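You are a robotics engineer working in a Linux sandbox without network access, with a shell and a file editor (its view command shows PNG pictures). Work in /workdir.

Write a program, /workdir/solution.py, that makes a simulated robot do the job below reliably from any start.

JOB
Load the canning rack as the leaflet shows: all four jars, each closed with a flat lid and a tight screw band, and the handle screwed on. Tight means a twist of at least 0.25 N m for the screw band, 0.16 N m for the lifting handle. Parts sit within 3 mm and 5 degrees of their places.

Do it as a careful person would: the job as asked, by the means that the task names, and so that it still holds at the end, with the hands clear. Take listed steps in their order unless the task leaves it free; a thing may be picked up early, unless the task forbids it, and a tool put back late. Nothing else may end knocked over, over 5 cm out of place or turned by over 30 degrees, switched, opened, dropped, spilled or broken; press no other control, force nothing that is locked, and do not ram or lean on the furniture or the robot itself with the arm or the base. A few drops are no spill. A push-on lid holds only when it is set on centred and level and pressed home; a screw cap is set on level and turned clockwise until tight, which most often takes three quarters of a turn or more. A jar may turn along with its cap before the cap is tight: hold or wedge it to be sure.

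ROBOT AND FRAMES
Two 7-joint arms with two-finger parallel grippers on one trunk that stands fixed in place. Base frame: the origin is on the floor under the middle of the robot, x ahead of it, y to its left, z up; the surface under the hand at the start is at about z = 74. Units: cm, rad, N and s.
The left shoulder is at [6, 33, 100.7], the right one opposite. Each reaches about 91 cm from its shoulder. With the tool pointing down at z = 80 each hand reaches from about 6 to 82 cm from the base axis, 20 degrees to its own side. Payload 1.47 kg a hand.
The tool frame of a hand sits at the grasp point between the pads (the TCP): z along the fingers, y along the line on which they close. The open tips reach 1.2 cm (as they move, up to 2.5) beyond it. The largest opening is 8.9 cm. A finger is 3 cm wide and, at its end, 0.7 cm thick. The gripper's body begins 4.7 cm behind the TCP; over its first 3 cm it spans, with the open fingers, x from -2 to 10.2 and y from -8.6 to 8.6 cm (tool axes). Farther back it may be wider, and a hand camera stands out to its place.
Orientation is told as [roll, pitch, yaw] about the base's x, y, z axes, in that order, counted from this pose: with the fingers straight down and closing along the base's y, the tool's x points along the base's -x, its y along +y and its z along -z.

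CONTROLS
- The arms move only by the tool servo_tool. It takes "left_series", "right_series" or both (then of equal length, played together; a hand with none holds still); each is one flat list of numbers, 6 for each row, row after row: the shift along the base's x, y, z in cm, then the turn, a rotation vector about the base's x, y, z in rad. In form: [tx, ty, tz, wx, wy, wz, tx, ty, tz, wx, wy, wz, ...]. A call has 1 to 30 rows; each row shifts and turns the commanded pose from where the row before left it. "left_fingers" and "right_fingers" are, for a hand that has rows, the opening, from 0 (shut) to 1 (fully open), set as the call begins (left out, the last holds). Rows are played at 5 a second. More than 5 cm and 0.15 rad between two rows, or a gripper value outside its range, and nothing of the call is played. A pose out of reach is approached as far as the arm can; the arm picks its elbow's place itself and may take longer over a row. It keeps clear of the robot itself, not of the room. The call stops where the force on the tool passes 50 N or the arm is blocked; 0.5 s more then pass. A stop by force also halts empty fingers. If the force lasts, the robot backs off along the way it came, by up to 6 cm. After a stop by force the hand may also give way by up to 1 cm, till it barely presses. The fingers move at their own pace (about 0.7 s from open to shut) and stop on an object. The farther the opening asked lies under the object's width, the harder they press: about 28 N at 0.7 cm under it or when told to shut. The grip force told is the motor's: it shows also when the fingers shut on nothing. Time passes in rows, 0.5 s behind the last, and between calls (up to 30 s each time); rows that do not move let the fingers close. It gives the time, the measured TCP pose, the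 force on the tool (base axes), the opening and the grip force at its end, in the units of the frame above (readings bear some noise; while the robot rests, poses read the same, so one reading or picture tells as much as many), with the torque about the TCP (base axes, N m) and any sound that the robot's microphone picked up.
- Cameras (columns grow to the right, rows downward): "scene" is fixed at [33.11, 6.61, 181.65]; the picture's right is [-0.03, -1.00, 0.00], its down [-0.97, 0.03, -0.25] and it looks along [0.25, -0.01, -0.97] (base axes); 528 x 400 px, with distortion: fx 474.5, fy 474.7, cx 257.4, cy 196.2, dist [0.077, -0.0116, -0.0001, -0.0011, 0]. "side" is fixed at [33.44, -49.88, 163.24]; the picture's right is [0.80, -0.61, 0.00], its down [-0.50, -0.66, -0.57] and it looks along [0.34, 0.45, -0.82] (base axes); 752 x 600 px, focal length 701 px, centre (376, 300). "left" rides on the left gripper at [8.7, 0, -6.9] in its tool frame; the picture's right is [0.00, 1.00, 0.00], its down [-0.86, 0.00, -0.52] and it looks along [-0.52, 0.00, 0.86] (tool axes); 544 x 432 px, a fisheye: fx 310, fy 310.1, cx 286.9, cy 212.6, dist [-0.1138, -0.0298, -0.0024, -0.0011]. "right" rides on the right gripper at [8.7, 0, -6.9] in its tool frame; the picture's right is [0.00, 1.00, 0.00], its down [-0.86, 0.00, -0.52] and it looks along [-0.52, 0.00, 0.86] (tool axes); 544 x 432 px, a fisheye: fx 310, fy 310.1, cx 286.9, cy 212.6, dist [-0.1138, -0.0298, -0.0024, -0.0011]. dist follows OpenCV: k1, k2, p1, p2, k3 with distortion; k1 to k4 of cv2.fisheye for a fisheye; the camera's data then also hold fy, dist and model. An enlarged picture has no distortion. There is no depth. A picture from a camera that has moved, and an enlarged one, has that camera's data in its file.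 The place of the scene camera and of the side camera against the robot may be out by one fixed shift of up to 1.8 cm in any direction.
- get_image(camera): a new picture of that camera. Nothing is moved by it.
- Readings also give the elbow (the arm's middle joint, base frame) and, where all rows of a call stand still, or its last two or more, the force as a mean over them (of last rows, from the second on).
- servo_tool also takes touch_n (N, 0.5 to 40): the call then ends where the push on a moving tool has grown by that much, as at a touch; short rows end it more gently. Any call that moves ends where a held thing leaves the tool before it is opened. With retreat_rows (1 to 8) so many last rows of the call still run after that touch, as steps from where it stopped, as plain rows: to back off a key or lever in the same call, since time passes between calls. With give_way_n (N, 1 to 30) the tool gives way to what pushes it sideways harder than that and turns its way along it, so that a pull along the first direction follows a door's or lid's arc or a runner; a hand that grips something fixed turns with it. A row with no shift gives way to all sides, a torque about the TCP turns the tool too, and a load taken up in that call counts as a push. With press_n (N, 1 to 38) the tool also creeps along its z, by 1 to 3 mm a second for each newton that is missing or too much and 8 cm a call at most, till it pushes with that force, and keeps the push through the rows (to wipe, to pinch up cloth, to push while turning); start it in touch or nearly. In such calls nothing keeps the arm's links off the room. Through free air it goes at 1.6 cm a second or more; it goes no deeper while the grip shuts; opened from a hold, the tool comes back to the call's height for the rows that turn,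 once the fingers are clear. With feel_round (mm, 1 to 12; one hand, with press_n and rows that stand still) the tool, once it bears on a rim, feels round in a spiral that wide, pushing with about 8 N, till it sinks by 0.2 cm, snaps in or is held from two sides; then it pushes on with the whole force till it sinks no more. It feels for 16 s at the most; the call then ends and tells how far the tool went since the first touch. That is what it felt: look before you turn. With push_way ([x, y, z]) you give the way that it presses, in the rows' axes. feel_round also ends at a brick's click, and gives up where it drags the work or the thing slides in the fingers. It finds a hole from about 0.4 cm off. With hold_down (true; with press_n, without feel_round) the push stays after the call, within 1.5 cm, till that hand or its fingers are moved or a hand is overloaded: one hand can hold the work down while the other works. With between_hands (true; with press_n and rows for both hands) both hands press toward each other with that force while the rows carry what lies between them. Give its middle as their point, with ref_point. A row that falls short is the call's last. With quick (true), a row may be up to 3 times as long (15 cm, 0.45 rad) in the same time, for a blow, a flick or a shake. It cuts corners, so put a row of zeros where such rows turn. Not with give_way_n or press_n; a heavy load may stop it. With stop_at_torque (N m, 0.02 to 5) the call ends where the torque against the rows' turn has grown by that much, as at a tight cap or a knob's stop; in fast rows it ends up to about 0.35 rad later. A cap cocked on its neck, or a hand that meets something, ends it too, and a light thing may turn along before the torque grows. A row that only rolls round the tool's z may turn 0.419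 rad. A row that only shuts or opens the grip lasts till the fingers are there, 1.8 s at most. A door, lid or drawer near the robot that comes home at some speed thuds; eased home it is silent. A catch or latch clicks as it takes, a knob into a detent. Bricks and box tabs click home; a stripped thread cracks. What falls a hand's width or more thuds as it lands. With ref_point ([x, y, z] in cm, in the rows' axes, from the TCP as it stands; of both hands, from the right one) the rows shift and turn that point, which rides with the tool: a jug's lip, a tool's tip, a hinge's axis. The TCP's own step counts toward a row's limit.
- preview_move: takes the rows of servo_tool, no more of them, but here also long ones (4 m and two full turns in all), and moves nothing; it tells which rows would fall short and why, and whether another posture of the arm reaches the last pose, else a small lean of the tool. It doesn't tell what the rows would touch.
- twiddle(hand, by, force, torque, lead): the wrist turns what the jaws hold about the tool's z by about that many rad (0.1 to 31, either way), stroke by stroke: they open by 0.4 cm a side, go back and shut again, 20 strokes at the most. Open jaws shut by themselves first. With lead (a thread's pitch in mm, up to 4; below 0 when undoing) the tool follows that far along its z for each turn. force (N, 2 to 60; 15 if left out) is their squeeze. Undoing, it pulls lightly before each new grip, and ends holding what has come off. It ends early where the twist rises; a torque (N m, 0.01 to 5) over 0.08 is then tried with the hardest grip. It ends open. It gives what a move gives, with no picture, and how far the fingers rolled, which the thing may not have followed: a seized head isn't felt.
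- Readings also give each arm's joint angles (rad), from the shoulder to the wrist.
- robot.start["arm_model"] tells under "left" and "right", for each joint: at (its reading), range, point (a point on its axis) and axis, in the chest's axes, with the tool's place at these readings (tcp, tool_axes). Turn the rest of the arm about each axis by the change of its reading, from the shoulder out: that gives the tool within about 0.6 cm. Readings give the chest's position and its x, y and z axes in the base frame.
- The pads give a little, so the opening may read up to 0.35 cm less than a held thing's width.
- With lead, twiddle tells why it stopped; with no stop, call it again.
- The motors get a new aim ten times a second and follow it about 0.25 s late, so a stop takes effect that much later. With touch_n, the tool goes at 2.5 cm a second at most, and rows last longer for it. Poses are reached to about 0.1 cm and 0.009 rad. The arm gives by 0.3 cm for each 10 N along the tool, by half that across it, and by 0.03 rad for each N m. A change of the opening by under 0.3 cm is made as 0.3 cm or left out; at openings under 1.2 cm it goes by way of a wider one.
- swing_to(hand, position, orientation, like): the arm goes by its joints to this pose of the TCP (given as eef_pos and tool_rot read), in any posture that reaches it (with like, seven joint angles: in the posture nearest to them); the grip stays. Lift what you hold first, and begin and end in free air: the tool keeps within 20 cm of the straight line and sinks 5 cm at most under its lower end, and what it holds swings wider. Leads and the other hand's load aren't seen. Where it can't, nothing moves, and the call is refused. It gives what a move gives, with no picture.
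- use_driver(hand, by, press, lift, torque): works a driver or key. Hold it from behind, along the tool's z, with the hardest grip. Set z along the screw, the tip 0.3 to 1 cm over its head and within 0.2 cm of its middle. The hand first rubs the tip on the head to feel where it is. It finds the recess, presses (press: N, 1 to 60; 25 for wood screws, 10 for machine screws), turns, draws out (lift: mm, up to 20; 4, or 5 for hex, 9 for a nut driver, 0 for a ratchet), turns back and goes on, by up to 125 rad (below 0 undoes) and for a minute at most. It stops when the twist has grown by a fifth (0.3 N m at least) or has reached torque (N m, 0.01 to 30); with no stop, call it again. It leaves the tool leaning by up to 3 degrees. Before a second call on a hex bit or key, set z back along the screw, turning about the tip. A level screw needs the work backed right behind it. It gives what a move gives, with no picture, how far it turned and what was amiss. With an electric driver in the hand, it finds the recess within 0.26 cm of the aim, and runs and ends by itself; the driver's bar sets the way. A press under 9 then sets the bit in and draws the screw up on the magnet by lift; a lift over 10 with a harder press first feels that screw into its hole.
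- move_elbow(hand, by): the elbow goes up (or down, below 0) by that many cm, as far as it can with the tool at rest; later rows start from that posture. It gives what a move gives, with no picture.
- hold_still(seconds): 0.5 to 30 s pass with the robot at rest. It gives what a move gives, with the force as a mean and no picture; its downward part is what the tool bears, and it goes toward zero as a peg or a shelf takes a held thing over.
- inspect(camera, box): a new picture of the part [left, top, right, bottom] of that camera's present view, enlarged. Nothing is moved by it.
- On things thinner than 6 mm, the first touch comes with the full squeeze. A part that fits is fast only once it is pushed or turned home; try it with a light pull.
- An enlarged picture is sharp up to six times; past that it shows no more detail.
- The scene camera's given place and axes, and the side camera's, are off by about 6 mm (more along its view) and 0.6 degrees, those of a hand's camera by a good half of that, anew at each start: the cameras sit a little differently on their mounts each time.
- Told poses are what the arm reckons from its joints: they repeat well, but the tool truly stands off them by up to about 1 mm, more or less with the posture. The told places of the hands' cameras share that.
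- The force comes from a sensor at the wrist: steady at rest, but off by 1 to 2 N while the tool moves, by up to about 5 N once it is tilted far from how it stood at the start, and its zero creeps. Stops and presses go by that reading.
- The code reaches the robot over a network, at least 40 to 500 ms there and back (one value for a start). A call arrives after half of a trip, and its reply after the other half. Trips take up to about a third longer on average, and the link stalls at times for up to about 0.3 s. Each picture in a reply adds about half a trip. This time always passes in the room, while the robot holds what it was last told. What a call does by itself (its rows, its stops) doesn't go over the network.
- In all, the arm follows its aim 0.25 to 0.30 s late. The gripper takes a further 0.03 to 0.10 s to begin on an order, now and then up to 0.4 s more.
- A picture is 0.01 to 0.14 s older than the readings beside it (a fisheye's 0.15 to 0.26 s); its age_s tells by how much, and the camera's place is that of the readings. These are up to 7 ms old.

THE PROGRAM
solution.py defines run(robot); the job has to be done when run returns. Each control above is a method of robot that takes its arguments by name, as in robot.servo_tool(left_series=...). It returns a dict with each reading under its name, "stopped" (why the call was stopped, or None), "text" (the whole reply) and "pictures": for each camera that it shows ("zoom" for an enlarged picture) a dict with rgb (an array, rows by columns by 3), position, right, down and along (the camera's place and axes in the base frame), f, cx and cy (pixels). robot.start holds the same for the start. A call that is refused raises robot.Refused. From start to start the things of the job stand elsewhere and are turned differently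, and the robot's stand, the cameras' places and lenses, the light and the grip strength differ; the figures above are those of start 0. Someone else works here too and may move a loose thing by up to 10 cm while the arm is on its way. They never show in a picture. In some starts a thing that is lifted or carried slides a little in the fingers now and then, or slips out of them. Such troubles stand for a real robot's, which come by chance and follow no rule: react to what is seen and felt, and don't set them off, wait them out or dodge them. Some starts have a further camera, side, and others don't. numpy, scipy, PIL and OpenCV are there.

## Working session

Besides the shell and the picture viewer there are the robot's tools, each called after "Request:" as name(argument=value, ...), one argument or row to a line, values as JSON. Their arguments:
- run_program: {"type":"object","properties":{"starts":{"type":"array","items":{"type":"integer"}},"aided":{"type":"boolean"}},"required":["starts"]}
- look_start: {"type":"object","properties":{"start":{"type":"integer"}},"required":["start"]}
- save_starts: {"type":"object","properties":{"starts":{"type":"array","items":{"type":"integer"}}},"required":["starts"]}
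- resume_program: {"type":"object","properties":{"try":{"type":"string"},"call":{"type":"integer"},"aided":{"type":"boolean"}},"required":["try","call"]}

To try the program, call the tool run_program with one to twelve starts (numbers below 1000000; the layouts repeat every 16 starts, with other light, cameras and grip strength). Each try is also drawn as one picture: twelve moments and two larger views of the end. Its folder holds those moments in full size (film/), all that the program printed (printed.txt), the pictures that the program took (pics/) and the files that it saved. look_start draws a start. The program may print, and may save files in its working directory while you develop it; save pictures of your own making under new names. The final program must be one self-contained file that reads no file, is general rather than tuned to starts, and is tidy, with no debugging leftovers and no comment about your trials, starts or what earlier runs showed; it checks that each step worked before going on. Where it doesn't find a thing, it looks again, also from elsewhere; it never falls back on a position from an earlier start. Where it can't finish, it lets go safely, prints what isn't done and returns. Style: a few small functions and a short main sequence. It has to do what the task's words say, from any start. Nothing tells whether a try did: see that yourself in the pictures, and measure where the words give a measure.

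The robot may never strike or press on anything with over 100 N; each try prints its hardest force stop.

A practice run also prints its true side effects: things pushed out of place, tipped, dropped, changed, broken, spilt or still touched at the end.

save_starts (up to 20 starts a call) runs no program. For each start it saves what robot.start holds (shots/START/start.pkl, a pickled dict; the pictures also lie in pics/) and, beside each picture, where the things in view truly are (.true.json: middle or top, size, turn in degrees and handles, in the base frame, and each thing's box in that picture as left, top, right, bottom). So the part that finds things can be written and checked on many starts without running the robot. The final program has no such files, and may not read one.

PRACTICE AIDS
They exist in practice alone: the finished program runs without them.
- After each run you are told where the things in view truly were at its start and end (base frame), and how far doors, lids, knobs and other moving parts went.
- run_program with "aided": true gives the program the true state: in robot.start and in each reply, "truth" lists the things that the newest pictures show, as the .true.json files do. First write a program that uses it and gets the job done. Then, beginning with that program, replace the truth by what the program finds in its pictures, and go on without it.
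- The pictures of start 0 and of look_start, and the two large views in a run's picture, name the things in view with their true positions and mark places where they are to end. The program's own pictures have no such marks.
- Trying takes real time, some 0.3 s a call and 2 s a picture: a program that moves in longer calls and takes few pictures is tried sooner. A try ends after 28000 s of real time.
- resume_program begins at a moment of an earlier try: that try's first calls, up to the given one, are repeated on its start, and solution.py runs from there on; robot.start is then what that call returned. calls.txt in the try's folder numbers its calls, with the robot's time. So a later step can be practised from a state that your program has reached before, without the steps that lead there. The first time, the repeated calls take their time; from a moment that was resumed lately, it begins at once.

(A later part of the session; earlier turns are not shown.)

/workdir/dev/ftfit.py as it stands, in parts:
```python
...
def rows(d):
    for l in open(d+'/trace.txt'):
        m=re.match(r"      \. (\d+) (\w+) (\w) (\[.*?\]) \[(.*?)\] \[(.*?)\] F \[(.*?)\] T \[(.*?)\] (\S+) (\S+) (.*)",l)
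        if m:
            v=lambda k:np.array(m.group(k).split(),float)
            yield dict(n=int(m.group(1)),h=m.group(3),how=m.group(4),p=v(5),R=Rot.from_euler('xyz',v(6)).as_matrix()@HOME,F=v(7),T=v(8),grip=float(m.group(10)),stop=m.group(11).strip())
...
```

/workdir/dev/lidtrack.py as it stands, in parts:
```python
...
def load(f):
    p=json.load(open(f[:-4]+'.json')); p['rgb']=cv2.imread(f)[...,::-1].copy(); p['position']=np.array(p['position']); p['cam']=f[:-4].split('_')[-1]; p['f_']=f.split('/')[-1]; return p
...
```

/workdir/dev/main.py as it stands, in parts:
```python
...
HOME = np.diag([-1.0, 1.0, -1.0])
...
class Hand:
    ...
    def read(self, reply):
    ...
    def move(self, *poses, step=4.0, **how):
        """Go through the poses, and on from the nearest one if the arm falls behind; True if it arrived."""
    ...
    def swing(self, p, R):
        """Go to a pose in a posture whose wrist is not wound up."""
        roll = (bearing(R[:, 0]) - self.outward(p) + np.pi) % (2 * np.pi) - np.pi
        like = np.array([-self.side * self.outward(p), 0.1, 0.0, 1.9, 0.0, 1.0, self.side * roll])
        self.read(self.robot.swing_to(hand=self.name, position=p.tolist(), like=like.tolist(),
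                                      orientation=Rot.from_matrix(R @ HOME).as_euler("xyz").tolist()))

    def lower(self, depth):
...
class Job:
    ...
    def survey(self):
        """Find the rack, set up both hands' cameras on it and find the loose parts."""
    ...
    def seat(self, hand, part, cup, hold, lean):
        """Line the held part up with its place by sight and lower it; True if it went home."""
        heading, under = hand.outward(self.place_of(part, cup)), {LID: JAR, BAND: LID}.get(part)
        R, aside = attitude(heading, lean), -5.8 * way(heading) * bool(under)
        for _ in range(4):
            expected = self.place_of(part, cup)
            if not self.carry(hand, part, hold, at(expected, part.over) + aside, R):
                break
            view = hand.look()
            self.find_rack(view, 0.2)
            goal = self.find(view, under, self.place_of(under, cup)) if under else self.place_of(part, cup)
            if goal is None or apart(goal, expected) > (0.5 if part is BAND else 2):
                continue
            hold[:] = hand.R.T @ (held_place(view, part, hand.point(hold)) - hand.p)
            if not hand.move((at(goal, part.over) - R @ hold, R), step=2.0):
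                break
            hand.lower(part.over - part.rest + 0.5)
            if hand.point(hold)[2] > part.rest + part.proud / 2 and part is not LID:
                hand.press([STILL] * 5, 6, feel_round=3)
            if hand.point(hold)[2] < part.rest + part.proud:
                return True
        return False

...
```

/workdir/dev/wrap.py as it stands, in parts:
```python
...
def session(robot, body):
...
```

Request:
run_program(
  starts=[316,317,318,319,320,321,322,323,324,325,326,327],
)

```text
start 316: the program ran to its end; ended at 1134 s after 482 calls; force stops 0; side effects: none; picture: runs/069_start316/film.png
truly, at the start (base frame, cm): canning rack middle [70.5, -3.9, 75.4], turned -66.0 degrees; canning jar middle [46.6, 21.2, 77.3], turned 105.0 degrees; flat lid middle [52.0, 12.0, 76.2], turned -90.0 degrees; canning jar middle [61.0, 38.2, 77.3], turned -53.0 degrees; flat lid middle [52.0, 4.0, 76.2], turned -90.0 degrees; canning jar middle [74.1, 41.6, 77.3], turned 11.0 degrees; flat lid middle [52.0, -4.0, 76.2], turned -90.0 degrees; canning jar middle [59.6, 17.4, 77.3], turned -103.0 degrees; flat lid middle [52.0, -12.0, 76.2], turned -90.0 degrees; screw band middle [43.8, -1.4, 74.7], turned -79.0 degrees; screw band middle [81.5, -28.9, 74.7], turned -8.0 degrees; screw band middle [81.3, -38.7, 74.7], turned 54.0 degrees; screw band middle [56.4, -44.3, 74.7], turned 167.0 degrees; lifting handle middle [63.4, -30.3, 75.7], turned -116.0 degrees; lid stand middle [52.0, 0.0, 75.0], turned -90.0 degrees
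truly, at the end (base frame, cm): canning rack middle [70.9, -3.7, 75.4], turned -67.0 degrees; canning jar middle [77.1, -6.1, 78.2], turned 57.0 degrees; flat lid middle [73.3, 2.5, 81.5], turned 146.0 degrees; canning jar middle [64.7, -1.3, 78.2], turned -123.0 degrees; flat lid middle [64.7, -1.2, 81.5], turned -131.0 degrees; canning jar middle [73.3, 2.6, 78.2], turned -145.0 degrees; flat lid middle [77.1, -6.0, 81.5], turned -123.0 degrees; canning jar middle [68.4, -9.9, 78.2], turned -164.0 degrees; flat lid middle [68.5, -9.8, 81.5], turned -147.0 degrees; screw band middle [64.7, -1.3, 81.2], turned 136.0 degrees; screw band middle [68.4, -9.9, 81.2], turned -127.0 degrees; screw band middle [77.1, -6.1, 81.2], turned -35.0 degrees; screw band middle [73.3, 2.6, 81.2], turned -15.0 degrees; lifting handle middle [70.9, -3.7, 81.6], turned -162.0 degrees

start 317: the program ran to its end; ended at 1035 s after 516 calls; force stops 0; side effects: none; picture: runs/069_start317/film.png
truly, at the start (base frame, cm): canning rack middle [74.3, -11.8, 75.4], turned 72.0 degrees; canning jar middle [59.9, 27.7, 77.3], turned -69.0 degrees; flat lid middle [57.2, 2.3, 76.2], turned -90.0 degrees; canning jar middle [70.7, 19.5, 77.3], turned 40.0 degrees; flat lid middle [57.3, -5.7, 76.2], turned -90.0 degrees; canning jar middle [80.3, 13.0, 77.3], turned -13.0 degrees; flat lid middle [57.3, -13.7, 76.2], turned -90.0 degrees; canning jar middle [44.9, 8.5, 77.3], turned 59.0 degrees; flat lid middle [57.3, -21.7, 76.2], turned -90.0 degrees; screw band middle [50.0, -16.0, 74.7], turned 95.0 degrees; screw band middle [75.9, -36.3, 74.7], turned 23.0 degrees; screw band middle [61.9, -50.0, 74.7], turned -151.0 degrees; screw band middle [87.7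, -36.0, 74.7], turned 77.0 degrees; lifting handle middle [54.1, -36.7, 75.7], turned -76.0 degrees; lid stand middle [57.3, -9.7, 75.0], turned -90.0 degrees
truly, at the end (base frame, cm): canning rack middle [74.7, -11.6, 75.4], turned 70.0 degrees; canning jar middle [71.9, -5.6, 78.2], turned -139.0 degrees; flat lid middle [72.0, -5.6, 81.5], turned -146.0 degrees; canning jar middle [80.7, -8.8, 78.2], turned -51.0 degrees; flat lid middle [80.8, -8.7, 81.5], turned 176.0 degrees; canning jar middle [77.5, -17.6, 78.2], turned -96.0 degrees; flat lid middle [68.7, -14.4, 81.5], turned -168.0 degrees; canning jar middle [68.7, -14.4, 78.2], turned -31.0 degrees; flat lid middle [77.5, -17.7, 81.5], turned 147.0 degrees; screw band middle [68.7, -14.4, 81.2], turned -66.0 degrees; screw band middle [77.5, -17.6, 81.2], turned -168.0 degrees; screw band middle [71.9, -5.6, 81.2], turned 109.0 degrees; screw band middle [80.7, -8.8, 81.2], turned -68.0 degrees; lifting handle middle [74.7, -11.6, 81.6], turned -166.0 degrees

start 318: the program ran to its end; ended at 1088 s after 509 calls; force stops 0; side effects: none; picture: runs/069_start318/film.png
truly, at the start (base frame, cm): canning rack middle [67.3, 3.4, 75.4], turned -88.0 degrees; canning jar middle [80.1, 25.0, 77.3], turned -8.0 degrees; flat lid middle [43.9, 20.4, 76.2], turned -73.0 degrees; canning jar middle [61.6, 20.5, 77.3], turned -173.0 degrees; flat lid middle [46.2, 12.8, 76.2], turned -73.0 degrees; canning jar middle [71.4, 23.5, 77.3], turned 103.0 degrees; flat lid middle [48.5, 5.1, 76.2], turned -73.0 degrees; canning jar middle [68.8, 36.1, 77.3], turned 70.0 degrees; flat lid middle [50.8, -2.6, 76.2], turned -73.0 degrees; screw band middle [49.3, -29.1, 74.7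], turned 52.0 degrees; screw band middle [77.6, -12.3, 74.7], turned 68.0 degrees; screw band middle [84.2, -23.2, 74.7], turned 118.0 degrees; screw band middle [61.7, -27.6, 74.7], turned 160.0 degrees; lifting handle middle [64.8, -17.8, 75.7], turned -170.0 degrees; lid stand middle [47.4, 8.9, 75.0], turned -73.0 degrees
truly, at the end (base frame, cm): canning rack middle [67.4, 4.1, 75.4], turned -92.0 degrees; canning jar middle [62.8, 8.9, 78.2], turned -78.0 degrees; flat lid middle [72.2, 8.6, 81.5], turned -159.0 degrees; canning jar middle [62.6, -0.5, 78.2], turned 127.0 degrees; flat lid middle [62.9, 8.9, 81.5], turned -124.0 degrees; canning jar middle [72.0, -0.7, 78.2], turned -33.0 degrees; flat lid middle [72.1, -0.8, 81.5], turned 138.0 degrees; canning jar middle [72.2, 8.6, 78.2], turned -35.0 degrees; flat lid middle [62.6, -0.4, 81.5], turned -131.0 degrees; screw band middle [72.2, 8.6, 81.2], turned -95.0 degrees; screw band middle [62.6, -0.5, 81.2], turned -58.0 degrees; screw band middle [72.0, -0.7, 81.2], turned -85.0 degrees; screw band middle [62.8, 8.9, 81.2], turned 38.0 degrees; lifting handle middle [67.4, 4.1, 81.6], turned -119.0 degrees

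start 319: the program ran to its end; ended at 35 s after 20 calls; force stops 0; side effects: none; picture: runs/069_start319/film.png
truly, at the start (base frame, cm): canning rack middle [72.9, 7.9, 75.4], turned 98.0 degrees; canning jar middle [77.0, 36.7, 77.3], turned 71.0 degrees; flat lid middle [53.8, 27.5, 76.2], turned -84.0 degrees; canning jar middle [64.7, 25.3, 77.3], turned -90.0 degrees; flat lid middle [54.6, 19.5, 76.2], turned -84.0 degrees; canning jar middle [60.1, 40.0, 77.3], turned 85.0 degrees; flat lid middle [55.4, 11.5, 76.2], turned -84.0 degrees; canning jar middle [43.0, 22.9, 77.3], turned 108.0 degrees; flat lid middle [56.1, 3.6, 76.2], turned -84.0 degrees; screw band middle [40.6, 9.6, 74.7], turned 61.0 degrees; screw band middle [69.7, -33.0, 74.7], turned -35.0 degrees; screw band middle [60.5, -9.0, 74.7], turned -180.0 degrees; screw band middle [85.9, -21.3, 74.7], turned -18.0 degrees; lifting handle middle [46.3, -8.4, 75.7], turned -25.0 degrees; lid stand middle [55.0, 15.5, 75.0], turned -84.0 degrees
truly, at the end (base frame, cm): canning rack middle [72.9, 7.9, 75.4], turned 98.0 degrees; canning jar middle [77.0, 36.7, 77.3], turned 71.0 degrees; flat lid middle [53.8, 27.5, 76.2], turned -84.0 degrees; canning jar middle [64.7, 25.3, 77.3], turned -90.0 degrees; flat lid middle [54.6, 19.5, 76.2], turned -84.0 degrees; canning jar middle [60.1, 40.0, 77.3], turned 85.0 degrees; flat lid middle [55.4, 11.5, 76.2], turned -84.0 degrees; canning jar middle [43.0, 22.9, 77.3], turned 108.0 degrees; flat lid middle [56.1, 3.6, 76.2], turned -84.0 degrees; screw band middle [40.6, 9.6, 74.7], turned 61.0 degrees; screw band middle [69.7, -33.0, 74.7], turned -35.0 degrees; screw band middle [60.5, -9.0, 74.7], turned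 -180.0 degrees; screw band middle [85.9, -21.3, 74.7], turned -18.0 degrees; lifting handle middle [46.3, -8.4, 75.7], turned -25.0 degrees
Not done: it found no way there; nothing moved. Not yet on the rack: 4 x canning jar, 4 x flat lid, 4 x screw band, 1 x lifting handle.

start 320: the program ran to its end; ended at 947 s after 465 calls; force stops 0; side effects: none; picture: runs/069_start320/film.png
truly, at the start (base frame, cm): canning rack middle [69.5, 8.1, 75.4], turned 105.0 degrees; canning jar middle [70.3, 33.3, 77.3], turned -16.0 degrees; flat lid middle [52.0, 17.0, 76.2], turned -90.0 degrees; canning jar middle [66.4, 25.3, 77.3], turned -177.0 degrees; flat lid middle [52.0, 9.0, 76.2], turned -90.0 degrees; canning jar middle [79.8, 46.5, 77.3], turned 151.0 degrees; flat lid middle [52.0, 1.0, 76.2], turned -90.0 degrees; canning jar middle [86.8, 34.0, 77.3], turned 166.0 degrees; flat lid middle [52.0, -7.0, 76.2], turned -90.0 degrees; screw band middle [61.1, -14.5, 74.7], turned -176.0 degrees; screw band middle [80.7, -21.1, 74.7], turned -177.0 degrees; screw band middle [42.1, -3.6, 74.7], turned 98.0 degrees; screw band middle [51.7, -17.6, 74.7], turned 9.0 degrees; lifting handle middle [63.0, -36.6, 75.7], turned 157.0 degrees; lid stand middle [52.0, 5.0, 75.0], turned -90.0 degrees
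truly, at the end (base frame, cm): canning rack middle [69.4, 7.9, 75.4], turned 105.0 degrees; canning jar middle [75.2, 4.6, 78.2], turned -129.0 degrees; flat lid middle [63.8, 11.2, 81.5], turned -139.0 degrees; canning jar middle [66.1, 2.2, 78.2], turned 96.0 degrees; flat lid middle [75.2, 4.6, 81.5], turned -174.0 degrees; canning jar middle [72.7, 13.7, 78.2], turned 72.0 degrees; flat lid middle [66.1, 2.1, 81.5], turned -120.0 degrees; canning jar middle [63.7, 11.3, 78.2], turned 98.0 degrees; flat lid middle [72.8, 13.6, 81.5], turned -118.0 degrees; screw band middle [66.1, 2.2, 81.2], turned 45.0 degrees; screw band middle [75.2, 4.6, 81.2], turned 12.0 degrees; screw band middle [63.7, 11.3, 81.2], turned -22.0 degrees; screw band middle [72.7, 13.7, 81.2], turned -110.0 degrees; lifting handle middle [69.4, 7.9, 81.6], turned -141.0 degrees

start 321: the program ran to its end; ended at 1193 s after 560 calls; force stops 0; side effects: none; picture: runs/069_start321/film.png
truly, at the start (base frame, cm): canning rack middle [71.7, -4.6, 75.4], turned 100.0 degrees; canning jar middle [60.3, 12.9, 77.3], turned -52.0 degrees; flat lid middle [51.5, 3.6, 76.2], turned -95.0 degrees; canning jar middle [72.8, 34.1, 77.3], turned -32.0 degrees; flat lid middle [50.8, -4.4, 76.2], turned -95.0 degrees; canning jar middle [60.9, 25.0, 77.3], turned 80.0 degrees; flat lid middle [50.0, -12.3, 76.2], turned -95.0 degrees; canning jar middle [81.0, 12.5, 77.3], turned 159.0 degrees; flat lid middle [49.3, -20.3, 76.2], turned -95.0 degrees; screw band middle [61.6, -25.6, 74.7], turned 8.0 degrees; screw band middle [60.9, -36.5, 74.7], turned -91.0 degrees; screw band middle [76.2, -25.4, 74.7], turned 98.0 degrees; screw band middle [78.9, -38.1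, 74.7], turned -98.0 degrees; lifting handle middle [63.9, -41.7, 75.7], turned 55.0 degrees; lid stand middle [50.4, -8.4, 75.0], turned -95.0 degrees
truly, at the end (base frame, cm): canning rack middle [73.4, -4.0, 75.4], turned 89.0 degrees; canning jar middle [68.7, -8.6, 78.2], turned -121.0 degrees; flat lid middle [68.7, 0.8, 81.5], turned -151.0 degrees; canning jar middle [78.1, 0.7, 78.2], turned -157.0 degrees; flat lid middle [78.1, -8.7, 81.5], turned -145.0 degrees; canning jar middle [68.8, 0.8, 78.2], turned 12.0 degrees; flat lid middle [68.7, -8.5, 81.5], turned -153.0 degrees; canning jar middle [78.1, -8.8, 78.2], turned 105.0 degrees; flat lid middle [78.2, 0.8, 81.5], turned -169.0 degrees; screw band middle [68.7, -8.6, 81.2], turned -126.0 degrees; screw band middle [68.8, 0.8, 81.2], turned 165.0 degrees; screw band middle [78.1, -8.8, 81.2], turned -27.0 degrees; screw band middle [78.1, 0.7, 81.2], turned 100.0 degrees; lifting handle middle [73.4, -4.0, 81.6], turned -140.0 degrees

start 322: the program ran to its end; ended at 1034 s after 537 calls; force stops 0; side effects: none; picture: runs/069_start322/film.png
truly, at the start (base frame, cm): canning rack middle [70.7, 2.4, 75.4], turned 174.0 degrees; canning jar middle [88.1, 30.2, 77.3], turned 174.0 degrees; flat lid middle [51.3, 19.0, 76.2], turned -91.0 degrees; canning jar middle [62.2, 18.6, 77.3], turned -87.0 degrees; flat lid middle [51.1, 11.0, 76.2], turned -91.0 degrees; canning jar middle [78.3, 26.1, 77.3], turned -52.0 degrees; flat lid middle [50.9, 3.0, 76.2], turned -91.0 degrees; canning jar middle [55.8, 28.1, 77.3], turned -81.0 degrees; flat lid middle [50.7, -5.0, 76.2], turned -91.0 degrees; screw band middle [76.5, -22.7, 74.7], turned 87.0 degrees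; screw band middle [66.0, -23.8, 74.7], turned 171.0 degrees; screw band middle [59.6, -13.8, 74.7], turned -177.0 degrees; screw band middle [55.2, -40.7, 74.7], turned -48.0 degrees; lifting handle middle [45.3, -20.2, 75.7], turned -160.0 degrees; lid stand middle [51.0, 7.0, 75.0], turned -91.0 degrees
truly, at the end (base frame, cm): canning rack middle [71.5, 2.1, 75.4], turned 173.0 degrees; canning jar middle [76.8, 6.2, 78.2], turned 117.0 degrees; flat lid middle [67.4, 7.4, 81.5], turned -132.0 degrees; canning jar middle [75.5, -3.2, 78.2], turned -127.0 degrees; flat lid middle [76.8, 6.3, 81.5], turned -113.0 degrees; canning jar middle [66.2, -2.0, 78.2], turned -128.0 degrees; flat lid middle [66.3, -2.0, 81.5], turned -153.0 degrees; canning jar middle [67.4, 7.4, 78.2], turned -129.0 degrees; flat lid middle [75.6, -3.2, 81.5], turned -116.0 degrees; screw band middle [76.8, 6.2, 81.2], turned -27.0 degrees; screw band middle [66.2, -2.0, 81.2], turned 42.0 degrees; screw band middle [75.5, -3.2, 81.2], turned 74.0 degrees; screw band middle [67.4, 7.4, 81.2], turned -132.0 degrees; lifting handle middle [71.5, 2.1, 81.6], turned -115.0 degrees

start 323: the program ran to its end; ended at 946 s after 482 calls; force stops 0; side effects: none; picture: runs/069_start323/film.png
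truly, at the start (base frame, cm): canning rack middle [67.7, 5.4, 75.4], turned 4.0 degrees; canning jar middle [37.5, -6.3, 77.3], turned -167.0 degrees; flat lid middle [48.3, 12.1, 76.2], turned -90.0 degrees; canning jar middle [69.1, 23.8, 77.3], turned -21.0 degrees; flat lid middle [48.3, 4.1, 76.2], turned -90.0 degrees; canning jar middle [80.8, 27.8, 77.3], turned -42.0 degrees; flat lid middle [48.3, -3.9, 76.2], turned -90.0 degrees; canning jar middle [56.8, 21.3, 77.3], turned 169.0 degrees; flat lid middle [48.3, -11.9, 76.2], turned -90.0 degrees; screw band middle [90.3, -35.4, 74.7], turned 18.0 degrees; screw band middle [51.8, -21.3, 74.7], turned 97.0 degrees; screw band middle [71.9, -18.2, 74.7], turned 98.0 degrees; screw band middle [74.4, -26.7, 74.7], turned 70.0 degrees; lifting handle middle [59.4, -38.7, 75.7], turned 3.0 degrees; lid stand middle [48.3, 0.1, 75.0], turned -90.0 degrees
truly, at the end (base frame, cm): canning rack middle [67.8, 5.6, 75.4], turned 3.0 degrees; canning jar middle [62.7, 10.0, 78.2], turned 176.0 degrees; flat lid middle [72.2, 10.6, 81.5], turned -122.0 degrees; canning jar middle [72.8, 1.2, 78.2], turned -136.0 degrees; flat lid middle [72.8, 1.1, 81.5], turned 178.0 degrees; canning jar middle [72.2, 10.6, 78.2], turned -98.0 degrees; flat lid middle [63.5, 0.5, 81.5], turned -123.0 degrees; canning jar middle [63.4, 0.5, 78.2], turned 109.0 degrees; flat lid middle [62.8, 10.0, 81.5], turned -112.0 degrees; screw band middle [62.7, 10.0, 81.2], turned -89.0 degrees; screw band middle [63.4, 0.5, 81.2], turned -30.0 degrees; screw band middle [72.8, 1.2, 81.2], turned -55.0 degrees; screw band middle [72.2, 10.6, 81.2], turned -42.0 degrees; lifting handle middle [67.8, 5.6, 81.6], turned -139.0 degrees

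start 324: the program ran to its end; ended at 1049 s after 537 calls; force stops 0; side effects: none; picture: runs/069_start324/film.png
truly, at the start (base frame, cm): canning rack middle [73.3, -14.1, 75.4], turned -92.0 degrees; canning jar middle [73.2, 2.3, 77.3], turned 119.0 degrees; flat lid middle [51.7, 5.3, 76.2], turned -108.0 degrees; canning jar middle [61.5, 30.6, 77.3], turned 140.0 degrees; flat lid middle [49.2, -2.3, 76.2], turned -108.0 degrees; canning jar middle [63.5, 11.5, 77.3], turned 137.0 degrees; flat lid middle [46.7, -9.9, 76.2], turned -108.0 degrees; canning jar middle [46.0, 15.9, 77.3], turned 52.0 degrees; flat lid middle [44.2, -17.5, 76.2], turned -108.0 degrees; screw band middle [58.4, -46.5, 74.7], turned 15.0 degrees; screw band middle [64.1, -31.8, 74.7], turned -16.0 degrees; screw band middle [74.0, -29.8, 74.7], turned -85.0 degrees; screw band middle [89.7, -40.0, 74.7], turned 28.0 degrees; lifting handle middle [46.7, -35.9, 75.7], turned -46.0 degrees; lid stand middle [48.0, -6.1, 75.0], turned -108.0 degrees
truly, at the end (base frame, cm): canning rack middle [74.8, -14.6, 75.4], turned -107.0 degrees; canning jar middle [78.0, -20.3, 78.2], turned -26.0 degrees; flat lid middle [71.8, -8.6, 81.5], turned 165.0 degrees; canning jar middle [71.7, -8.6, 78.2], turned 40.0 degrees; flat lid middle [80.7, -11.4, 81.5], turned 66.0 degrees; canning jar middle [69.0, -17.7, 78.2], turned 62.0 degrees; flat lid middle [78.0, -20.4, 81.5], turned 106.0 degrees; canning jar middle [80.7, -11.4, 78.2], turned -149.0 degrees; flat lid middle [69.1, -17.6, 81.5], turned -164.0 degrees; screw band middle [71.7, -8.6, 81.2], turned -107.0 degrees; screw band middle [69.0, -17.7, 81.2], turned -139.0 degrees; screw band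 middle [78.0, -20.3, 81.2], turned 58.0 degrees; screw band middle [80.7, -11.4, 81.2], turned 154.0 degrees; lifting handle middle [74.8, -14.6, 81.6], turned -155.0 degrees

start 325: the program ran to its end; ended at 1015 s after 463 calls; force stops 0; side effects: none; picture: runs/069_start325/film.png
truly, at the start (base frame, cm): canning rack middle [70.4, -6.7, 75.4], turned -2.0 degrees; canning jar middle [60.3, 16.3, 77.3], turned 67.0 degrees; flat lid middle [49.9, 6.7, 76.2], turned -90.0 degrees; canning jar middle [65.0, 29.3, 77.3], turned 100.0 degrees; flat lid middle [50.0, -1.3, 76.2], turned -90.0 degrees; canning jar middle [39.3, -5.8, 77.3], turned 139.0 degrees; flat lid middle [50.0, -9.3, 76.2], turned -90.0 degrees; canning jar middle [75.1, 17.2, 77.3], turned -9.0 degrees; flat lid middle [50.0, -17.3, 76.2], turned -90.0 degrees; screw band middle [55.8, -36.1, 74.7], turned 65.0 degrees; screw band middle [66.3, -31.4, 74.7], turned -62.0 degrees; screw band middle [79.4, -28.9, 74.7], turned 76.0 degrees; screw band middle [55.2, -27.1, 74.7], turned 150.0 degrees; lifting handle middle [80.4, -44.7, 75.7], turned 102.0 degrees; lid stand middle [50.0, -5.3, 75.0], turned -90.0 degrees
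truly, at the end (base frame, cm): canning rack middle [70.2, -6.8, 75.4], turned -3.0 degrees; canning jar middle [75.2, -2.2, 78.2], turned 34.0 degrees; flat lid middle [65.9, -1.7, 81.5], turned -142.0 degrees; canning jar middle [65.8, -1.8, 78.2], turned 33.0 degrees; flat lid middle [75.3, -2.2, 81.5], turned -115.0 degrees; canning jar middle [65.4, -11.2, 78.2], turned 79.0 degrees; flat lid middle [74.8, -11.6, 81.5], turned -164.0 degrees; canning jar middle [74.7, -11.7, 78.2], turned -78.0 degrees; flat lid middle [65.4, -11.1, 81.5], turned -130.0 degrees; screw band middle [65.8, -1.8, 81.2], turned -39.0 degrees; screw band middle [75.2, -2.2, 81.2], turned -140.0 degrees; screw band middle [74.7, -11.7, 81.2], turned -58.0 degrees; screw band middle [65.4, -11.2, 81.2], turned 50.0 degrees; lifting handle middle [70.2, -6.8, 81.6], turned -131.0 degrees

start 326: the program ran to its end; ended at 1071 s after 494 calls; force stops 0; side effects: none; picture: runs/069_start326/film.png
truly, at the start (base frame, cm): canning rack middle [68.7, 4.6, 75.4], turned 12.0 degrees; canning jar middle [44.0, 3.6, 77.3], turned 152.0 degrees; flat lid middle [52.0, 12.0, 76.2], turned -90.0 degrees; canning jar middle [69.6, 28.2, 77.3], turned -75.0 degrees; flat lid middle [52.0, 4.0, 76.2], turned -90.0 degrees; canning jar middle [84.3, 28.5, 77.3], turned 62.0 degrees; flat lid middle [52.0, -4.0, 76.2], turned -90.0 degrees; canning jar middle [59.9, 25.1, 77.3], turned -123.0 degrees; flat lid middle [52.0, -12.0, 76.2], turned -90.0 degrees; screw band middle [69.9, -23.5, 74.7], turned 162.0 degrees; screw band middle [61.6, -39.7, 74.7], turned -120.0 degrees; screw band middle [68.8, -12.1, 74.7], turned -89.0 degrees; screw band middle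 [85.3, -34.2, 74.7], turned 178.0 degrees; lifting handle middle [79.8, -41.6, 75.7], turned -9.0 degrees; lid stand middle [52.0, 0.0, 75.0], turned -90.0 degrees
truly, at the end (base frame, cm): canning rack middle [68.7, 4.8, 75.4], turned 12.0 degrees; canning jar middle [65.1, -0.8, 78.2], turned 92.0 degrees; flat lid middle [72.4, 10.4, 81.5], turned -128.0 degrees; canning jar middle [74.2, 1.2, 78.2], turned -124.0 degrees; flat lid middle [74.3, 1.3, 81.5], turned -99.0 degrees; canning jar middle [72.3, 10.4, 78.2], turned 4.0 degrees; flat lid middle [65.1, -0.7, 81.5], turned -141.0 degrees; canning jar middle [63.0, 8.4, 78.2], turned -177.0 degrees; flat lid middle [63.0, 8.3, 81.5], turned -113.0 degrees; screw band middle [65.1, -0.8, 81.2], turned 38.0 degrees; screw band middle [63.0, 8.4, 81.2], turned 142.0 degrees; screw band middle [74.2, 1.2, 81.2], turned 153.0 degrees; screw band middle [72.3, 10.4, 81.2], turned 71.0 degrees; lifting handle middle [68.7, 4.8, 81.6], turned -168.0 degrees

start 327: the program ran to its end; ended at 1002 s after 498 calls; force stops 0; side effects: none; picture: runs/069_start327/film.png
truly, at the start (base frame, cm): canning rack middle [70.9, 4.4, 75.4], turned 176.0 degrees; canning jar middle [42.0, 18.9, 77.3], turned -108.0 degrees; flat lid middle [55.0, 8.4, 76.2], turned -95.0 degrees; canning jar middle [78.0, 31.0, 77.3], turned -52.0 degrees; flat lid middle [54.3, 0.4, 76.2], turned -95.0 degrees; canning jar middle [54.8, 20.8, 77.3], turned -174.0 degrees; flat lid middle [53.6, -7.6, 76.2], turned -95.0 degrees; canning jar middle [65.8, 26.7, 77.3], turned 51.0 degrees; flat lid middle [52.8, -15.5, 76.2], turned -95.0 degrees; screw band middle [70.8, -27.8, 74.7], turned -154.0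 degrees; screw band middle [55.5, -26.4, 74.7], turned 24.0 degrees; screw band middle [74.9, -16.3, 74.7], turned -102.0 degrees; screw band middle [91.2, -36.8, 74.7], turned 163.0 degrees; lifting handle middle [53.2, -39.1, 75.7], turned 40.0 degrees; lid stand middle [53.9, -3.6, 75.0], turned -95.0 degrees
truly, at the end (base frame, cm): canning rack middle [72.8, 3.8, 75.4], turned 169.0 degrees; canning jar middle [68.9, 9.2, 78.2], turned -154.0 degrees; flat lid middle [67.3, -0.1, 81.5], turned -156.0 degrees; canning jar middle [78.2, 7.6, 78.2], turned -152.0 degrees; flat lid middle [76.6, -1.8, 81.5], turned -129.0 degrees; canning jar middle [67.2, 0.0, 78.2], turned 114.0 degrees; flat lid middle [78.3, 7.6, 81.5], turned -156.0 degrees; canning jar middle [76.6, -1.7, 78.2], turned 4.0 degrees; flat lid middle [69.0, 9.2, 81.5], turned -117.0 degrees; screw band middle [67.2, 0.0, 81.2], turned 74.0 degrees; screw band middle [78.2, 7.6, 81.2], turned -123.0 degrees; screw band middle [76.6, -1.7, 81.2], turned 143.0 degrees; screw band middle [68.9, 9.2, 81.2], turned 63.0 degrees; lifting handle middle [72.8, 3.8, 81.6], turned -126.0 degrees
```

```bash
cd /workdir && cat runs/069_start319/calls.txt | tr '\n' ';'; cat dev/main.py dev/wrap.py > solution.py; cat >> solution.py <<'E'
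def run(robot): session(robot, lambda job: job.survey())
E
```

```text
1 3.7 s swing_to;2 7.0 s swing_to;3 7.1 s get_image;4 10.8 s servo_tool;5 10.9 s get_image;6 13.3 s servo_tool;7 13.3 s get_image;8 15.8 s servo_tool;9 15.8 s get_image;10 18.3 s servo_tool;11 21.0 s swing_to;12 24.9 s servo_tool;13 25.0 s get_image;14 27.4 s servo_tool;15 27.4 s get_image;16 29.9 s servo_tool;17 29.9 s get_image;18 32.3 s servo_tool;19 35.0 s swing_to;
```

Request:
run_program(
  starts=[319],
  aided=true,
)

```text
start 319: the program ran to its end; ended at 37 s after 24 calls; force stops 0; side effects: none; picture: runs/070_start319/film.png
truly, at the start (base frame, cm): canning rack middle [72.9, 7.9, 75.4], turned 98.0 degrees; canning jar middle [77.0, 36.7, 77.3], turned 71.0 degrees; flat lid middle [53.8, 27.5, 76.2], turned -84.0 degrees; canning jar middle [64.7, 25.3, 77.3], turned -90.0 degrees; flat lid middle [54.6, 19.5, 76.2], turned -84.0 degrees; canning jar middle [60.1, 40.0, 77.3], turned 85.0 degrees; flat lid middle [55.4, 11.5, 76.2], turned -84.0 degrees; canning jar middle [43.0, 22.9, 77.3], turned 108.0 degrees; flat lid middle [56.1, 3.6, 76.2], turned -84.0 degrees; screw band middle [40.6, 9.6, 74.7], turned 61.0 degrees; screw band middle [69.7, -33.0, 74.7], turned -35.0 degrees; screw band middle [60.5, -9.0, 74.7], turned -180.0 degrees; screw band middle [85.9, -21.3, 74.7], turned -18.0 degrees; lifting handle middle [46.3, -8.4, 75.7], turned -25.0 degrees; lid stand middle [55.0, 15.5, 75.0], turned -84.0 degrees
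truly, at the end (base frame, cm): canning rack middle [72.9, 7.9, 75.4], turned 98.0 degrees; canning jar middle [77.0, 36.7, 77.3], turned 71.0 degrees; flat lid middle [53.8, 27.5, 76.2], turned -84.0 degrees; canning jar middle [64.7, 25.3, 77.3], turned -90.0 degrees; flat lid middle [54.6, 19.5, 76.2], turned -84.0 degrees; canning jar middle [60.1, 40.0, 77.3], turned 85.0 degrees; flat lid middle [55.4, 11.5, 76.2], turned -84.0 degrees; canning jar middle [43.0, 22.9, 77.3], turned 108.0 degrees; flat lid middle [56.1, 3.6, 76.2], turned -84.0 degrees; screw band middle [40.6, 9.6, 74.7], turned 61.0 degrees; screw band middle [69.7, -33.0, 74.7], turned -35.0 degrees; screw band middle [60.5, -9.0, 74.7], turned -180.0 degrees; screw band middle [85.9, -21.3, 74.7], turned -18.0 degrees; lifting handle middle [46.3, -8.4, 75.7], turned -25.0 degrees
DONE 23
```

```bash
cd /workdir && sed -E 's/ F \[[^]]*\] T \[[^]]*\]//; s/ +/ /g' runs/070_start319/trace.txt | cut -c1-190 | grep -v "pic "
```

```text
 . 1 swing l [] [ 41.99 48.04 105.99] [ 0. 0.45 -2.84] 8.88 0.0 q [-0.39 -0.65 -0.02 2.5 0.05 0.84 -0.14] 
 . 2 swing r [] [ 41.95 -48.03 105.98] [-0. 0.45 2.84] 8.88 0.0 q [-0.39 -0.65 -0.02 2.51 0.05 0.84 -0.14] 
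 . 4 servo l ['left_fingers'] [66.95 10.43 88.38] [-0. 0.45 1.89] 8.88 0.0 q [ 0.18 0.53 0.1 1.66 0.48 0.75 -1.32] 
 . 6 servo l ['left_fingers'] [65.18 10.83 88.63] [0. 0.45 2.79] 8.88 0.1 q [ 0.63 0.39 -0.28 1.96 0.26 0.36 -0.18] 
 . 8 servo l ['left_fingers'] [66.84 10.23 88.48] [-0. 0.45 -2.6 ] 8.88 0.0 q [ 1.07 0.67 -0.76 1.68 0.09 0.7 0.96] 
 = 9 find_rack -> True err [-0.02 -0.32] -0.1
 = 9 calibrate left -> True 
 . 10 servo l [] [61.31 12.41 98.95] [-0. 0.45 -2.6 ] 8.88 0.1 q [ 1.33 0.35 -0.97 1.82 -0.1 0.86 1.02] 
 . 11 swing l [] [ 42.01 48.03 105.96] [-0. 0.45 -2.84] 8.88 0.1 q [-0.39 -0.65 -0.02 2.51 0.04 0.84 -0.13] 
 . 12 servo r ['right_fingers'] [61.41 0.85 88.46] [0. 0.45 2.78] 8.88 0.0 q [ 0.04 0.69 0.8 1.6 -1.05 1.04 1.6 ] 
 . 14 servo r ['right_fingers'] [60.1 -0.26 88.65] [ 0. 0.46 -2.59] 8.88 0.1 q [-0.4 0.7 1.07 1.89 -1.07 0.62 0.68] 
 . 16 servo r ['right_fingers'] [61.59 0.54 88.43] [-0.01 0.45 -1.7 ] 8.88 0.0 q [-0.48 1.1 1.32 1.62 -0.87 0.93 -0.52] 
 = 17 find_rack -> True err [ 0.04 -0.03] 0.1
 = 17 calibrate right -> True 
 . 18 servo r [] [56.46 -2.55 98.99] [-0. 0.45 -1.7 ] 8.88 0.2 q [-0.72 0.95 1.58 1.78 -0.75 1.05 -0.49] 
 . 19 swing r [] [ 41.93 -48.01 106. ] [0. 0.45 2.84] 8.88 0.0 q [-0.4 -0.65 -0.02 2.51 0.05 0.84 -0.13] 
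 = 20 search JAR -> [[60.04 39.7 74. ] [76.83 36.51 74. ] [64.7 25.16 74. ] [42.56 22.66 74. ]] 
 = 21 search LID -> [[54.3 19.38 76. ] [53.53 27.17 76. ] [56.42 3.44 76. ] [55.05 11.42 76. ]] 
 = 23 search BAND -> [[40.91 10.09 74. ] [ 86.88 -21.47 74. ]] 
DONE
END {'name': 'canning rack', 'centre': [72.9, 7.9, 75.4], 'size': [20.4, 20.4, 2.9], 'yaw': 98.0, 'tilt': 0, 'foot_top_z': [74.0, 76.9]}
END {'name': 'canning jar', 'centre': [77.0, 36.7, 77.3], 'size': [5.6, 5.6, 6.6], 'yaw': 71.0, 'tilt': 0, 'foot_top_z': [74.0, 80.6]}
END {'name': 'flat lid', 'centre': [53.8, 27.5, 76.2], 'size': [4.5, 4.5, 0.4], 'yaw': -84.0, 'tilt': 0, 'foot_top_z': [76.0, 76.4]}
END {'name': 'canning jar', 'centre': [64.7, 25.3, 77.3], 'size': [5.6, 5.6, 6.6], 'yaw': -90.0, 'tilt': 0, 'foot_top_z': [74.0, 80.6]}
END {'name': 'flat lid', 'centre': [54.6, 19.5, 76.2], 'size': [4.5, 4.5, 0.4], 'yaw': -84.0, 'tilt': 0, 'foot_top_z': [76.0, 76.4]}
END {'name': 'canning jar', 'centre': [60.1, 40.0, 77.3], 'size': [5.6, 5.6, 6.6], 'yaw': 85.0, 'tilt': 0, 'foot_top_z': [74.0, 80.6]}
END {'name': 'flat lid', 'centre': [55.4, 11.5, 76.2], 'size': [4.5, 4.5, 0.4], 'yaw': -84.0, 'tilt': 0, 'foot_top_z': [76.0, 76.4]}
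END {'name': 'canning jar', 'centre': [43.0, 22.9, 77.3], 'size': [5.6, 5.6, 6.6], 'yaw': 108.0, 'tilt': 0, 'foot_top_z': [74.0, 80.6]}
END {'name': 'flat lid', 'centre': [56.1, 3.6, 76.2], 'size': [4.5, 4.5, 0.4], 'yaw': -84.0, 'tilt': 0, 'foot_top_z': [76.0, 76.4]}
END {'name': 'screw band', 'centre': [40.6, 9.6, 74.7], 'size': [5.4, 5.4, 1.4], 'yaw': 61.0, 'tilt': 0, 'foot_top_z': [74.0, 75.4]}
END {'name': 'screw band', 'centre': [69.7, -33.0, 74.7], 'size': [5.4, 5.4, 1.4], 'yaw': -35.0, 'tilt': 0, 'foot_top_z': [74.0, 75.4]}
END {'name': 'screw band', 'centre': [60.5, -9.0, 74.7], 'size': [5.4, 5.4, 1.4], 'yaw': -180.0, 'tilt': 0, 'foot_top_z': [74.0, 75.4]}
END {'name': 'screw band', 'centre': [85.9, -21.3, 74.7], 'size': [5.4, 5.4, 1.4], 'yaw': -18.0, 'tilt': 0, 'foot_top_z': [74.0, 75.4]}
END {'name': 'lifting handle', 'centre': [46.3, -8.4, 75.7], 'size': [3.8, 3.8, 13.3], 'yaw': -25.0, 'tilt': 92, 'foot_top_z': [73.6, 77.8]}
```

```bash
cd /workdir && python3 - <<'E'
s=open('dev/main.py').read()
def rep(a,b):
    global s
    assert s.count(a)==1,a
    s=s.replace(a,b)
rep('''        """Go to a pose in a posture whose wrist is not wound up."""
''','''        """Go to a pose in a posture that is not wound up; if no way is found, try from nearer, at last by rows."""
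''')
rep('''        self.read(self.robot.swing_to(hand=self.name, position=p.tolist(), like=like.tolist(),
                                      orientation=Rot.from_matrix(R @ HOME).as_euler("xyz").tolist()))
''','''        for _ in range(4):
            try:
                self.read(self.robot.swing_to(hand=self.name, position=p.tolist(), like=like.tolist(),
                                              orientation=Rot.from_matrix(R @ HOME).as_euler("xyz").tolist()))
                return
            except self.robot.Refused:
                self.move((self.p + (p - self.p) / 4, self.R))
        self.move((p, R))
''')
open('dev/main.py','w').write(s)
E
awk 'length>120' dev/main.py; cat dev/main.py dev/wrap.py > solution.py; cat >> solution.py <<'E'
import random
class Balky:
    def __init__(s, r): s.r = r; s.start = r.start; s.Refused = r.Refused; s.rnd = random.Random(5); s.k = 0
    def __getattr__(s, n):
        if n == 'swing_to' and s.rnd.random() < 0.65:
            return lambda **k: s.r.swing_to(**dict(k, position=[200.0, 0.0, 100.0]))
        return getattr(s.r, n)
def run(robot): session(Balky(robot), load_rack)
E
```

```text
(no output)
```

Request:
run_program(
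  starts=[319,4],
  aided=true,
)

```text
start 319: the program ran to its end; ended at 969 s after 527 calls; force stops 0; side effects: none; picture: runs/071_start319/film.png
truly, at the start (base frame, cm): canning rack middle [72.9, 7.9, 75.4], turned 98.0 degrees; canning jar middle [77.0, 36.7, 77.3], turned 71.0 degrees; flat lid middle [53.8, 27.5, 76.2], turned -84.0 degrees; canning jar middle [64.7, 25.3, 77.3], turned -90.0 degrees; flat lid middle [54.6, 19.5, 76.2], turned -84.0 degrees; canning jar middle [60.1, 40.0, 77.3], turned 85.0 degrees; flat lid middle [55.4, 11.5, 76.2], turned -84.0 degrees; canning jar middle [43.0, 22.9, 77.3], turned 108.0 degrees; flat lid middle [56.1, 3.6, 76.2], turned -84.0 degrees; screw band middle [40.6, 9.6, 74.7], turned 61.0 degrees; screw band middle [69.7, -33.0, 74.7], turned -35.0 degrees; screw band middle [60.5, -9.0, 74.7], turned -180.0 degrees; screw band middle [85.9, -21.3, 74.7], turned -18.0 degrees; lifting handle middle [46.3, -8.4, 75.7], turned -25.0 degrees; lid stand middle [55.0, 15.5, 75.0], turned -84.0 degrees
truly, at the end (base frame, cm): canning rack middle [72.2, 8.9, 75.4], turned 97.0 degrees; canning jar middle [76.3, 14.2, 78.2], turned -48.0 degrees; flat lid middle [76.3, 14.2, 81.5], turned 163.0 degrees; canning jar middle [77.6, 4.8, 78.2], turned -132.0 degrees; flat lid middle [68.3, 3.5, 81.5], turned -116.0 degrees; canning jar middle [67.0, 12.8, 78.2], turned 23.0 degrees; flat lid middle [77.6, 4.9, 81.5], turned -109.0 degrees; canning jar middle [68.2, 3.5, 78.2], turned 65.0 degrees; flat lid middle [67.0, 12.8, 81.5], turned -113.0 degrees; screw band middle [68.2, 3.5, 81.2], turned -62.0 degrees; screw band middle [67.0, 12.8, 81.2], turned -132.0 degrees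; screw band middle [76.3, 14.2, 81.2], turned 2.0 degrees; screw band middle [77.6, 4.8, 81.2], turned -127.0 degrees; lifting handle middle [72.2, 8.9, 81.6], turned -150.0 degrees
DONE 503

start 4: the program ran to its end; ended at 1107 s after 575 calls; force stops 0; side effects: none; picture: runs/071_start4/film.png
truly, at the start (base frame, cm): canning rack middle [73.3, -14.2, 75.4], turned -92.0 degrees; canning jar middle [73.2, 2.3, 77.3], turned 119.0 degrees; flat lid middle [51.7, 5.3, 76.2], turned -108.0 degrees; canning jar middle [61.5, 30.6, 77.3], turned 140.0 degrees; flat lid middle [49.2, -2.3, 76.2], turned -108.0 degrees; canning jar middle [63.5, 11.5, 77.3], turned 137.0 degrees; flat lid middle [46.7, -9.9, 76.2], turned -108.0 degrees; canning jar middle [46.0, 15.9, 77.3], turned 52.0 degrees; flat lid middle [44.2, -17.5, 76.2], turned -108.0 degrees; screw band middle [58.4, -46.5, 74.7], turned 15.0 degrees; screw band middle [64.1, -31.8, 74.7], turned -16.0 degrees; screw band middle [74.0, -29.9, 74.7], turned -85.0 degrees; screw band middle [89.7, -40.0, 74.7], turned 28.0 degrees; lifting handle middle [46.7, -35.9, 75.7], turned -46.0 degrees; lid stand middle [48.0, -6.1, 75.0], turned -108.0 degrees
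truly, at the end (base frame, cm): canning rack middle [75.4, -17.5, 75.4], turned -109.0 degrees; canning jar middle [69.5, -20.4, 78.2], turned 104.0 degrees; flat lid middle [72.5, -11.5, 81.5], turned 166.0 degrees; canning jar middle [72.4, -11.5, 78.2], turned 46.0 degrees; flat lid middle [81.4, -14.5, 81.5], turned -152.0 degrees; canning jar middle [78.3, -23.5, 78.2], turned -5.0 degrees; flat lid middle [69.6, -20.4, 81.5], turned -175.0 degrees; canning jar middle [81.4, -14.5, 78.2], turned -5.0 degrees; flat lid middle [78.3, -23.5, 81.5], turned 131.0 degrees; screw band middle [81.4, -14.5, 81.2], turned -74.0 degrees; screw band middle [78.3, -23.5, 81.2], turned 147.0 degrees; screw band middle [72.4, -11.5, 81.2], turned 130.0 degrees; screw band middle [69.5, -20.4, 81.2], turned -102.0 degrees; lifting handle middle [75.4, -17.5, 81.6], turned -168.0 degrees
DONE 553
```

```bash
cd /workdir && cat > dev/creep.py <<'E'
import sys,pickle,glob,re,numpy as np
for d in sorted(glob.glob('runs/'+sys.argv[1])):
    try: L=pickle.load(open(d+'/log.pkl','rb'))
    except Exception: continue
    R=[(q['n'],t['centre'],t['yaw']) for q in L for t in q['truth'] or [] if t['name']=='canning rack']
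    if not R: continue
    tr=open(d+'/trace.txt').read()
    tw=[(int(m[1]),m[2],m[3],m[4],m[5]) for m in re.finditer(r'= (\d+) twist +(\w+) (\d) \S+ (\S+) -> (\S+)',tr)]
    move=np.hypot(*(np.array(R[-1][1])-R[0][1])[:2]); rot=(R[-1][2]-R[0][2]+180)%360-180
    if len(sys.argv)>2:
        last=R[0]
        for r in R:
            if np.hypot(*(np.array(r[1])-last[1])[:2])>0.25 or abs(r[2]-last[2])>1.5: print(r,[t for t in tw if last[0]<=t[0]<=r[0] and r[0]-t[0]<4]); 
            last=r
        print(tw)
    print(d[5:],round(move,1),rot,len(tw),end=' | ')
E
python3 dev/creep.py '071_start4' v; echo; python3 dev/creep.py '0[46][127]_*'
```

```text
(32, [75.0, -18.1, 75.4], -107.0) []
(201, [75.1, -17.8, 75.4], -106.0) []
(440, [75.1, -17.7, 75.4], -109.0) [(438, 'BAND', '1', '0.900', '0.347')]
[(259, 'BAND', '3', '0.900', '0.362'), (311, 'BAND', '2', '0.900', '0.386'), (375, 'BAND', '0', '0.900', '0.366'), (438, 'BAND', '1', '0.900', '0.347'), (551, 'HANDLE', '0', '0.900', '0.310')]
071_start4 3.9 -17.0 5 | 
041_start88 2.5 -8.0 0 | 042_start88 1.3 -14.0 0 | 047_start101 0.8 -8.0 0 | 047_start102 0.5 -1.0 0 | 047_start103 0.8 -1.0 0 | 047_start104 1.2 -7.0 0 | 047_start105 0.1 -6.0 0 | 047_start106 0.6 -4.0 0 | 047_start108 0.1 -1.0 0 | 047_start110 1.2 -5.0 0 | 047_start117 0.7 -3.0 0 | 047_start118 0.5 -1.0 0 | 047_start121 1.9 -10.0 0 | 047_start122 0.5 -6.0 0 | 061_start125 0.7 -3.0 11 | 061_start126 0.8 -7.0 5 | 061_start128 0.4 -1.0 6 | 061_start129 0.4 -8.0 7 | 061_start132 1.0 -13.0 9 | 061_start135 0.6 -4.0 9 | 061_start136 1.2 -8.0 6 | 061_start137 0.2 0.0 5 | 061_start138 0.4 -4.0 7 | 061_start139 0.2 -1.0 7 | 061_start220 0.3 0.0 5 | 061_start223 1.3 -4.0 6 | 062_start104 1.7 -9.0 5 | 062_start136 0.4 -6.0 6 | 062_start137 0.4 -2.0 7 | 062_start223 2.5 -2.0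 8 | 067_start1 0.1 0.0 0 | 067_start2 0.4 -3.0 0 | 067_start3 0.1 1.0 0 | 067_start304 0.2 -1.0 0 | 067_start5 0.3 0.0 0 | 067_start6 0.7 0.0 0 | 
```

```bash
cd /workdir && sed -E 's/ T \[[^]]*\]//; s/ q \[[^]]*\]//; s/ +/ /g' runs/071_start4/trace.txt | cut -c1-150 | sed -n 24,52p; python3 - <<'E'
import pickle
L=pickle.load(open('runs/071_start4/log.pkl','rb'))
print([(q['n'],t['centre'],t['yaw']) for q in L[:16] for t in q['truth'] or [] if t['name']=='canning rack'])
E
```

```text
 . 20 swing r [] [ 42. -48.01 106. ] [0. 0.45 2.84] F [-0.5 0.4 0.1] 8.89 0.0 
 pic 7 21 scene
 = 21 search JAR -> [[61.31 30.38 74. ] [63.41 11.43 74. ] [73.04 2.23 74. ] [46.16 15.88 74. ]] 
 pic 8 22 scene
 = 22 search LID -> [[ 44.2 -17.65 76. ] [51.36 5.3 76. ] [49.42 -2.29 76. ] [46.35 -9.78 76. ]] 
 pic 9 23 scene
 = 23 search BAND -> [[ 63.87 -31.7 74. ] [ 73.78 -29.71 74. ] [ 58.25 -46.27 74. ] [ 89.35 -39.74 74. ]] 
>> 23 install JAR 3
 . 24 servo r ['right_fingers'] [68.72 -0.01 87.54] [ 0. 0.45 -2.66] F [-0.3 0.4 0.5] 7.42 0.0 
 pic 10 25 right
 = 25 find JAR [73.04 2.23 74. ] -> [73.19 2.31 74. ] err [-0.01 0.01 0. ]
 . 26 servo r [] [73.12 2.28 84.16] [ 0. 0.45 -2.65] F [-0.2 0.4 0.3] 7.42 0.1 
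 . 27 servo r ['touch_n'] [73.29 2.33 79.53] [-0.01 0.46 -2.66] F [-0.1 0. 0.3] 7.42 0.0 
 . 28 servo r ['right_fingers'] [73.29 2.34 79.53] [-0. 0.46 -2.66] F [-0.3 0.2 0.4] 5.62 28.0 
 = 28 grip right JAR [73.19 2.31 74. ] 0.484 0.450 -> True 
 = 28 pick right JAR [73.04 2.23 74. ] 0.450 -> [-2.52 -0. 4.92] 
 . 29 servo r [] [75.95 -9.27 84.24] [-0.01 0.47 -2.82] F [1.3 1.8 1.2] 0.65 27.3 stopped in row 8 (right hand): the held thing left the tool;
 !! 29 servo_tool stopped in row 8 (right hand): the held thing left the tool; the commanded pose is now the measured one
 = 29 seat right JAR 3 [-2.52 -0. 4.92] 0.450 -> False 
 . 30 servo r ['right_fingers'] [75.94 -9.31 87.08] [-0.02 0.46 -2.82] F [ 0. 0.9 -0.1] 6.88 0.0 
 . 31 servo r ['right_fingers'] [ 73.09 -19.91 87.52] [ 0.01 0.45 -2.95] F [-0.1 0.3 0.2] 7.34 0.0 
 pic 11 32 right
 = 32 find_rack -> True err [0.01 0.11] 0.5
 = 32 find JAR [ 78.17 -23.82 74.9 ] -> None 
 . 33 servo r ['right_fingers'] [ 73.38 -24.44 92.52] [-0. 0.45 -3.02] F [-0.3 0.5 0.6] 7.34 0.0 
 pic 12 34 right
 = 34 find_rack -> True err [0.03 0.16] 0.5
 = 34 find JAR [ 78.19 -23.77 74.9 ] -> None 
 = 34 sits right JAR 3 0.450 -> False 
[(4, [73.3, -14.2, 75.4], -92.0), (6, [73.3, -14.2, 75.4], -92.0), (8, [73.3, -14.2, 75.4], -92.0), (10, [73.3, -14.2, 75.4], -92.0), (14, [73.3, -14.2, 75.4], -92.0), (16, [73.3, -14.2, 75.4], -92.0), (18, [73.3, -14.2, 75.4], -92.0), (21, [73.3, -14.2, 75.4], -92.0), (22, [73.3, -14.2, 75.4], -92.0), (23, [73.3, -14.2, 75.4], -92.0), (25, [73.3, -14.2, 75.4], -92.0), (32, [75.0, -18.1, 75.4], -107.0), (34, [75.0, -18.1, 75.4], -107.0), (37, [75.0, -18.1, 75.4], -107.0), (39, [75.0, -18.1, 75.4], -107.0), (54, [75.0, -18.1, 75.4], -107.0)]
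```

```bash
cd /workdir && cp dev/main.py dev/main_072.py && cp dev/main.py solution.py
```

```text
(no output)
```

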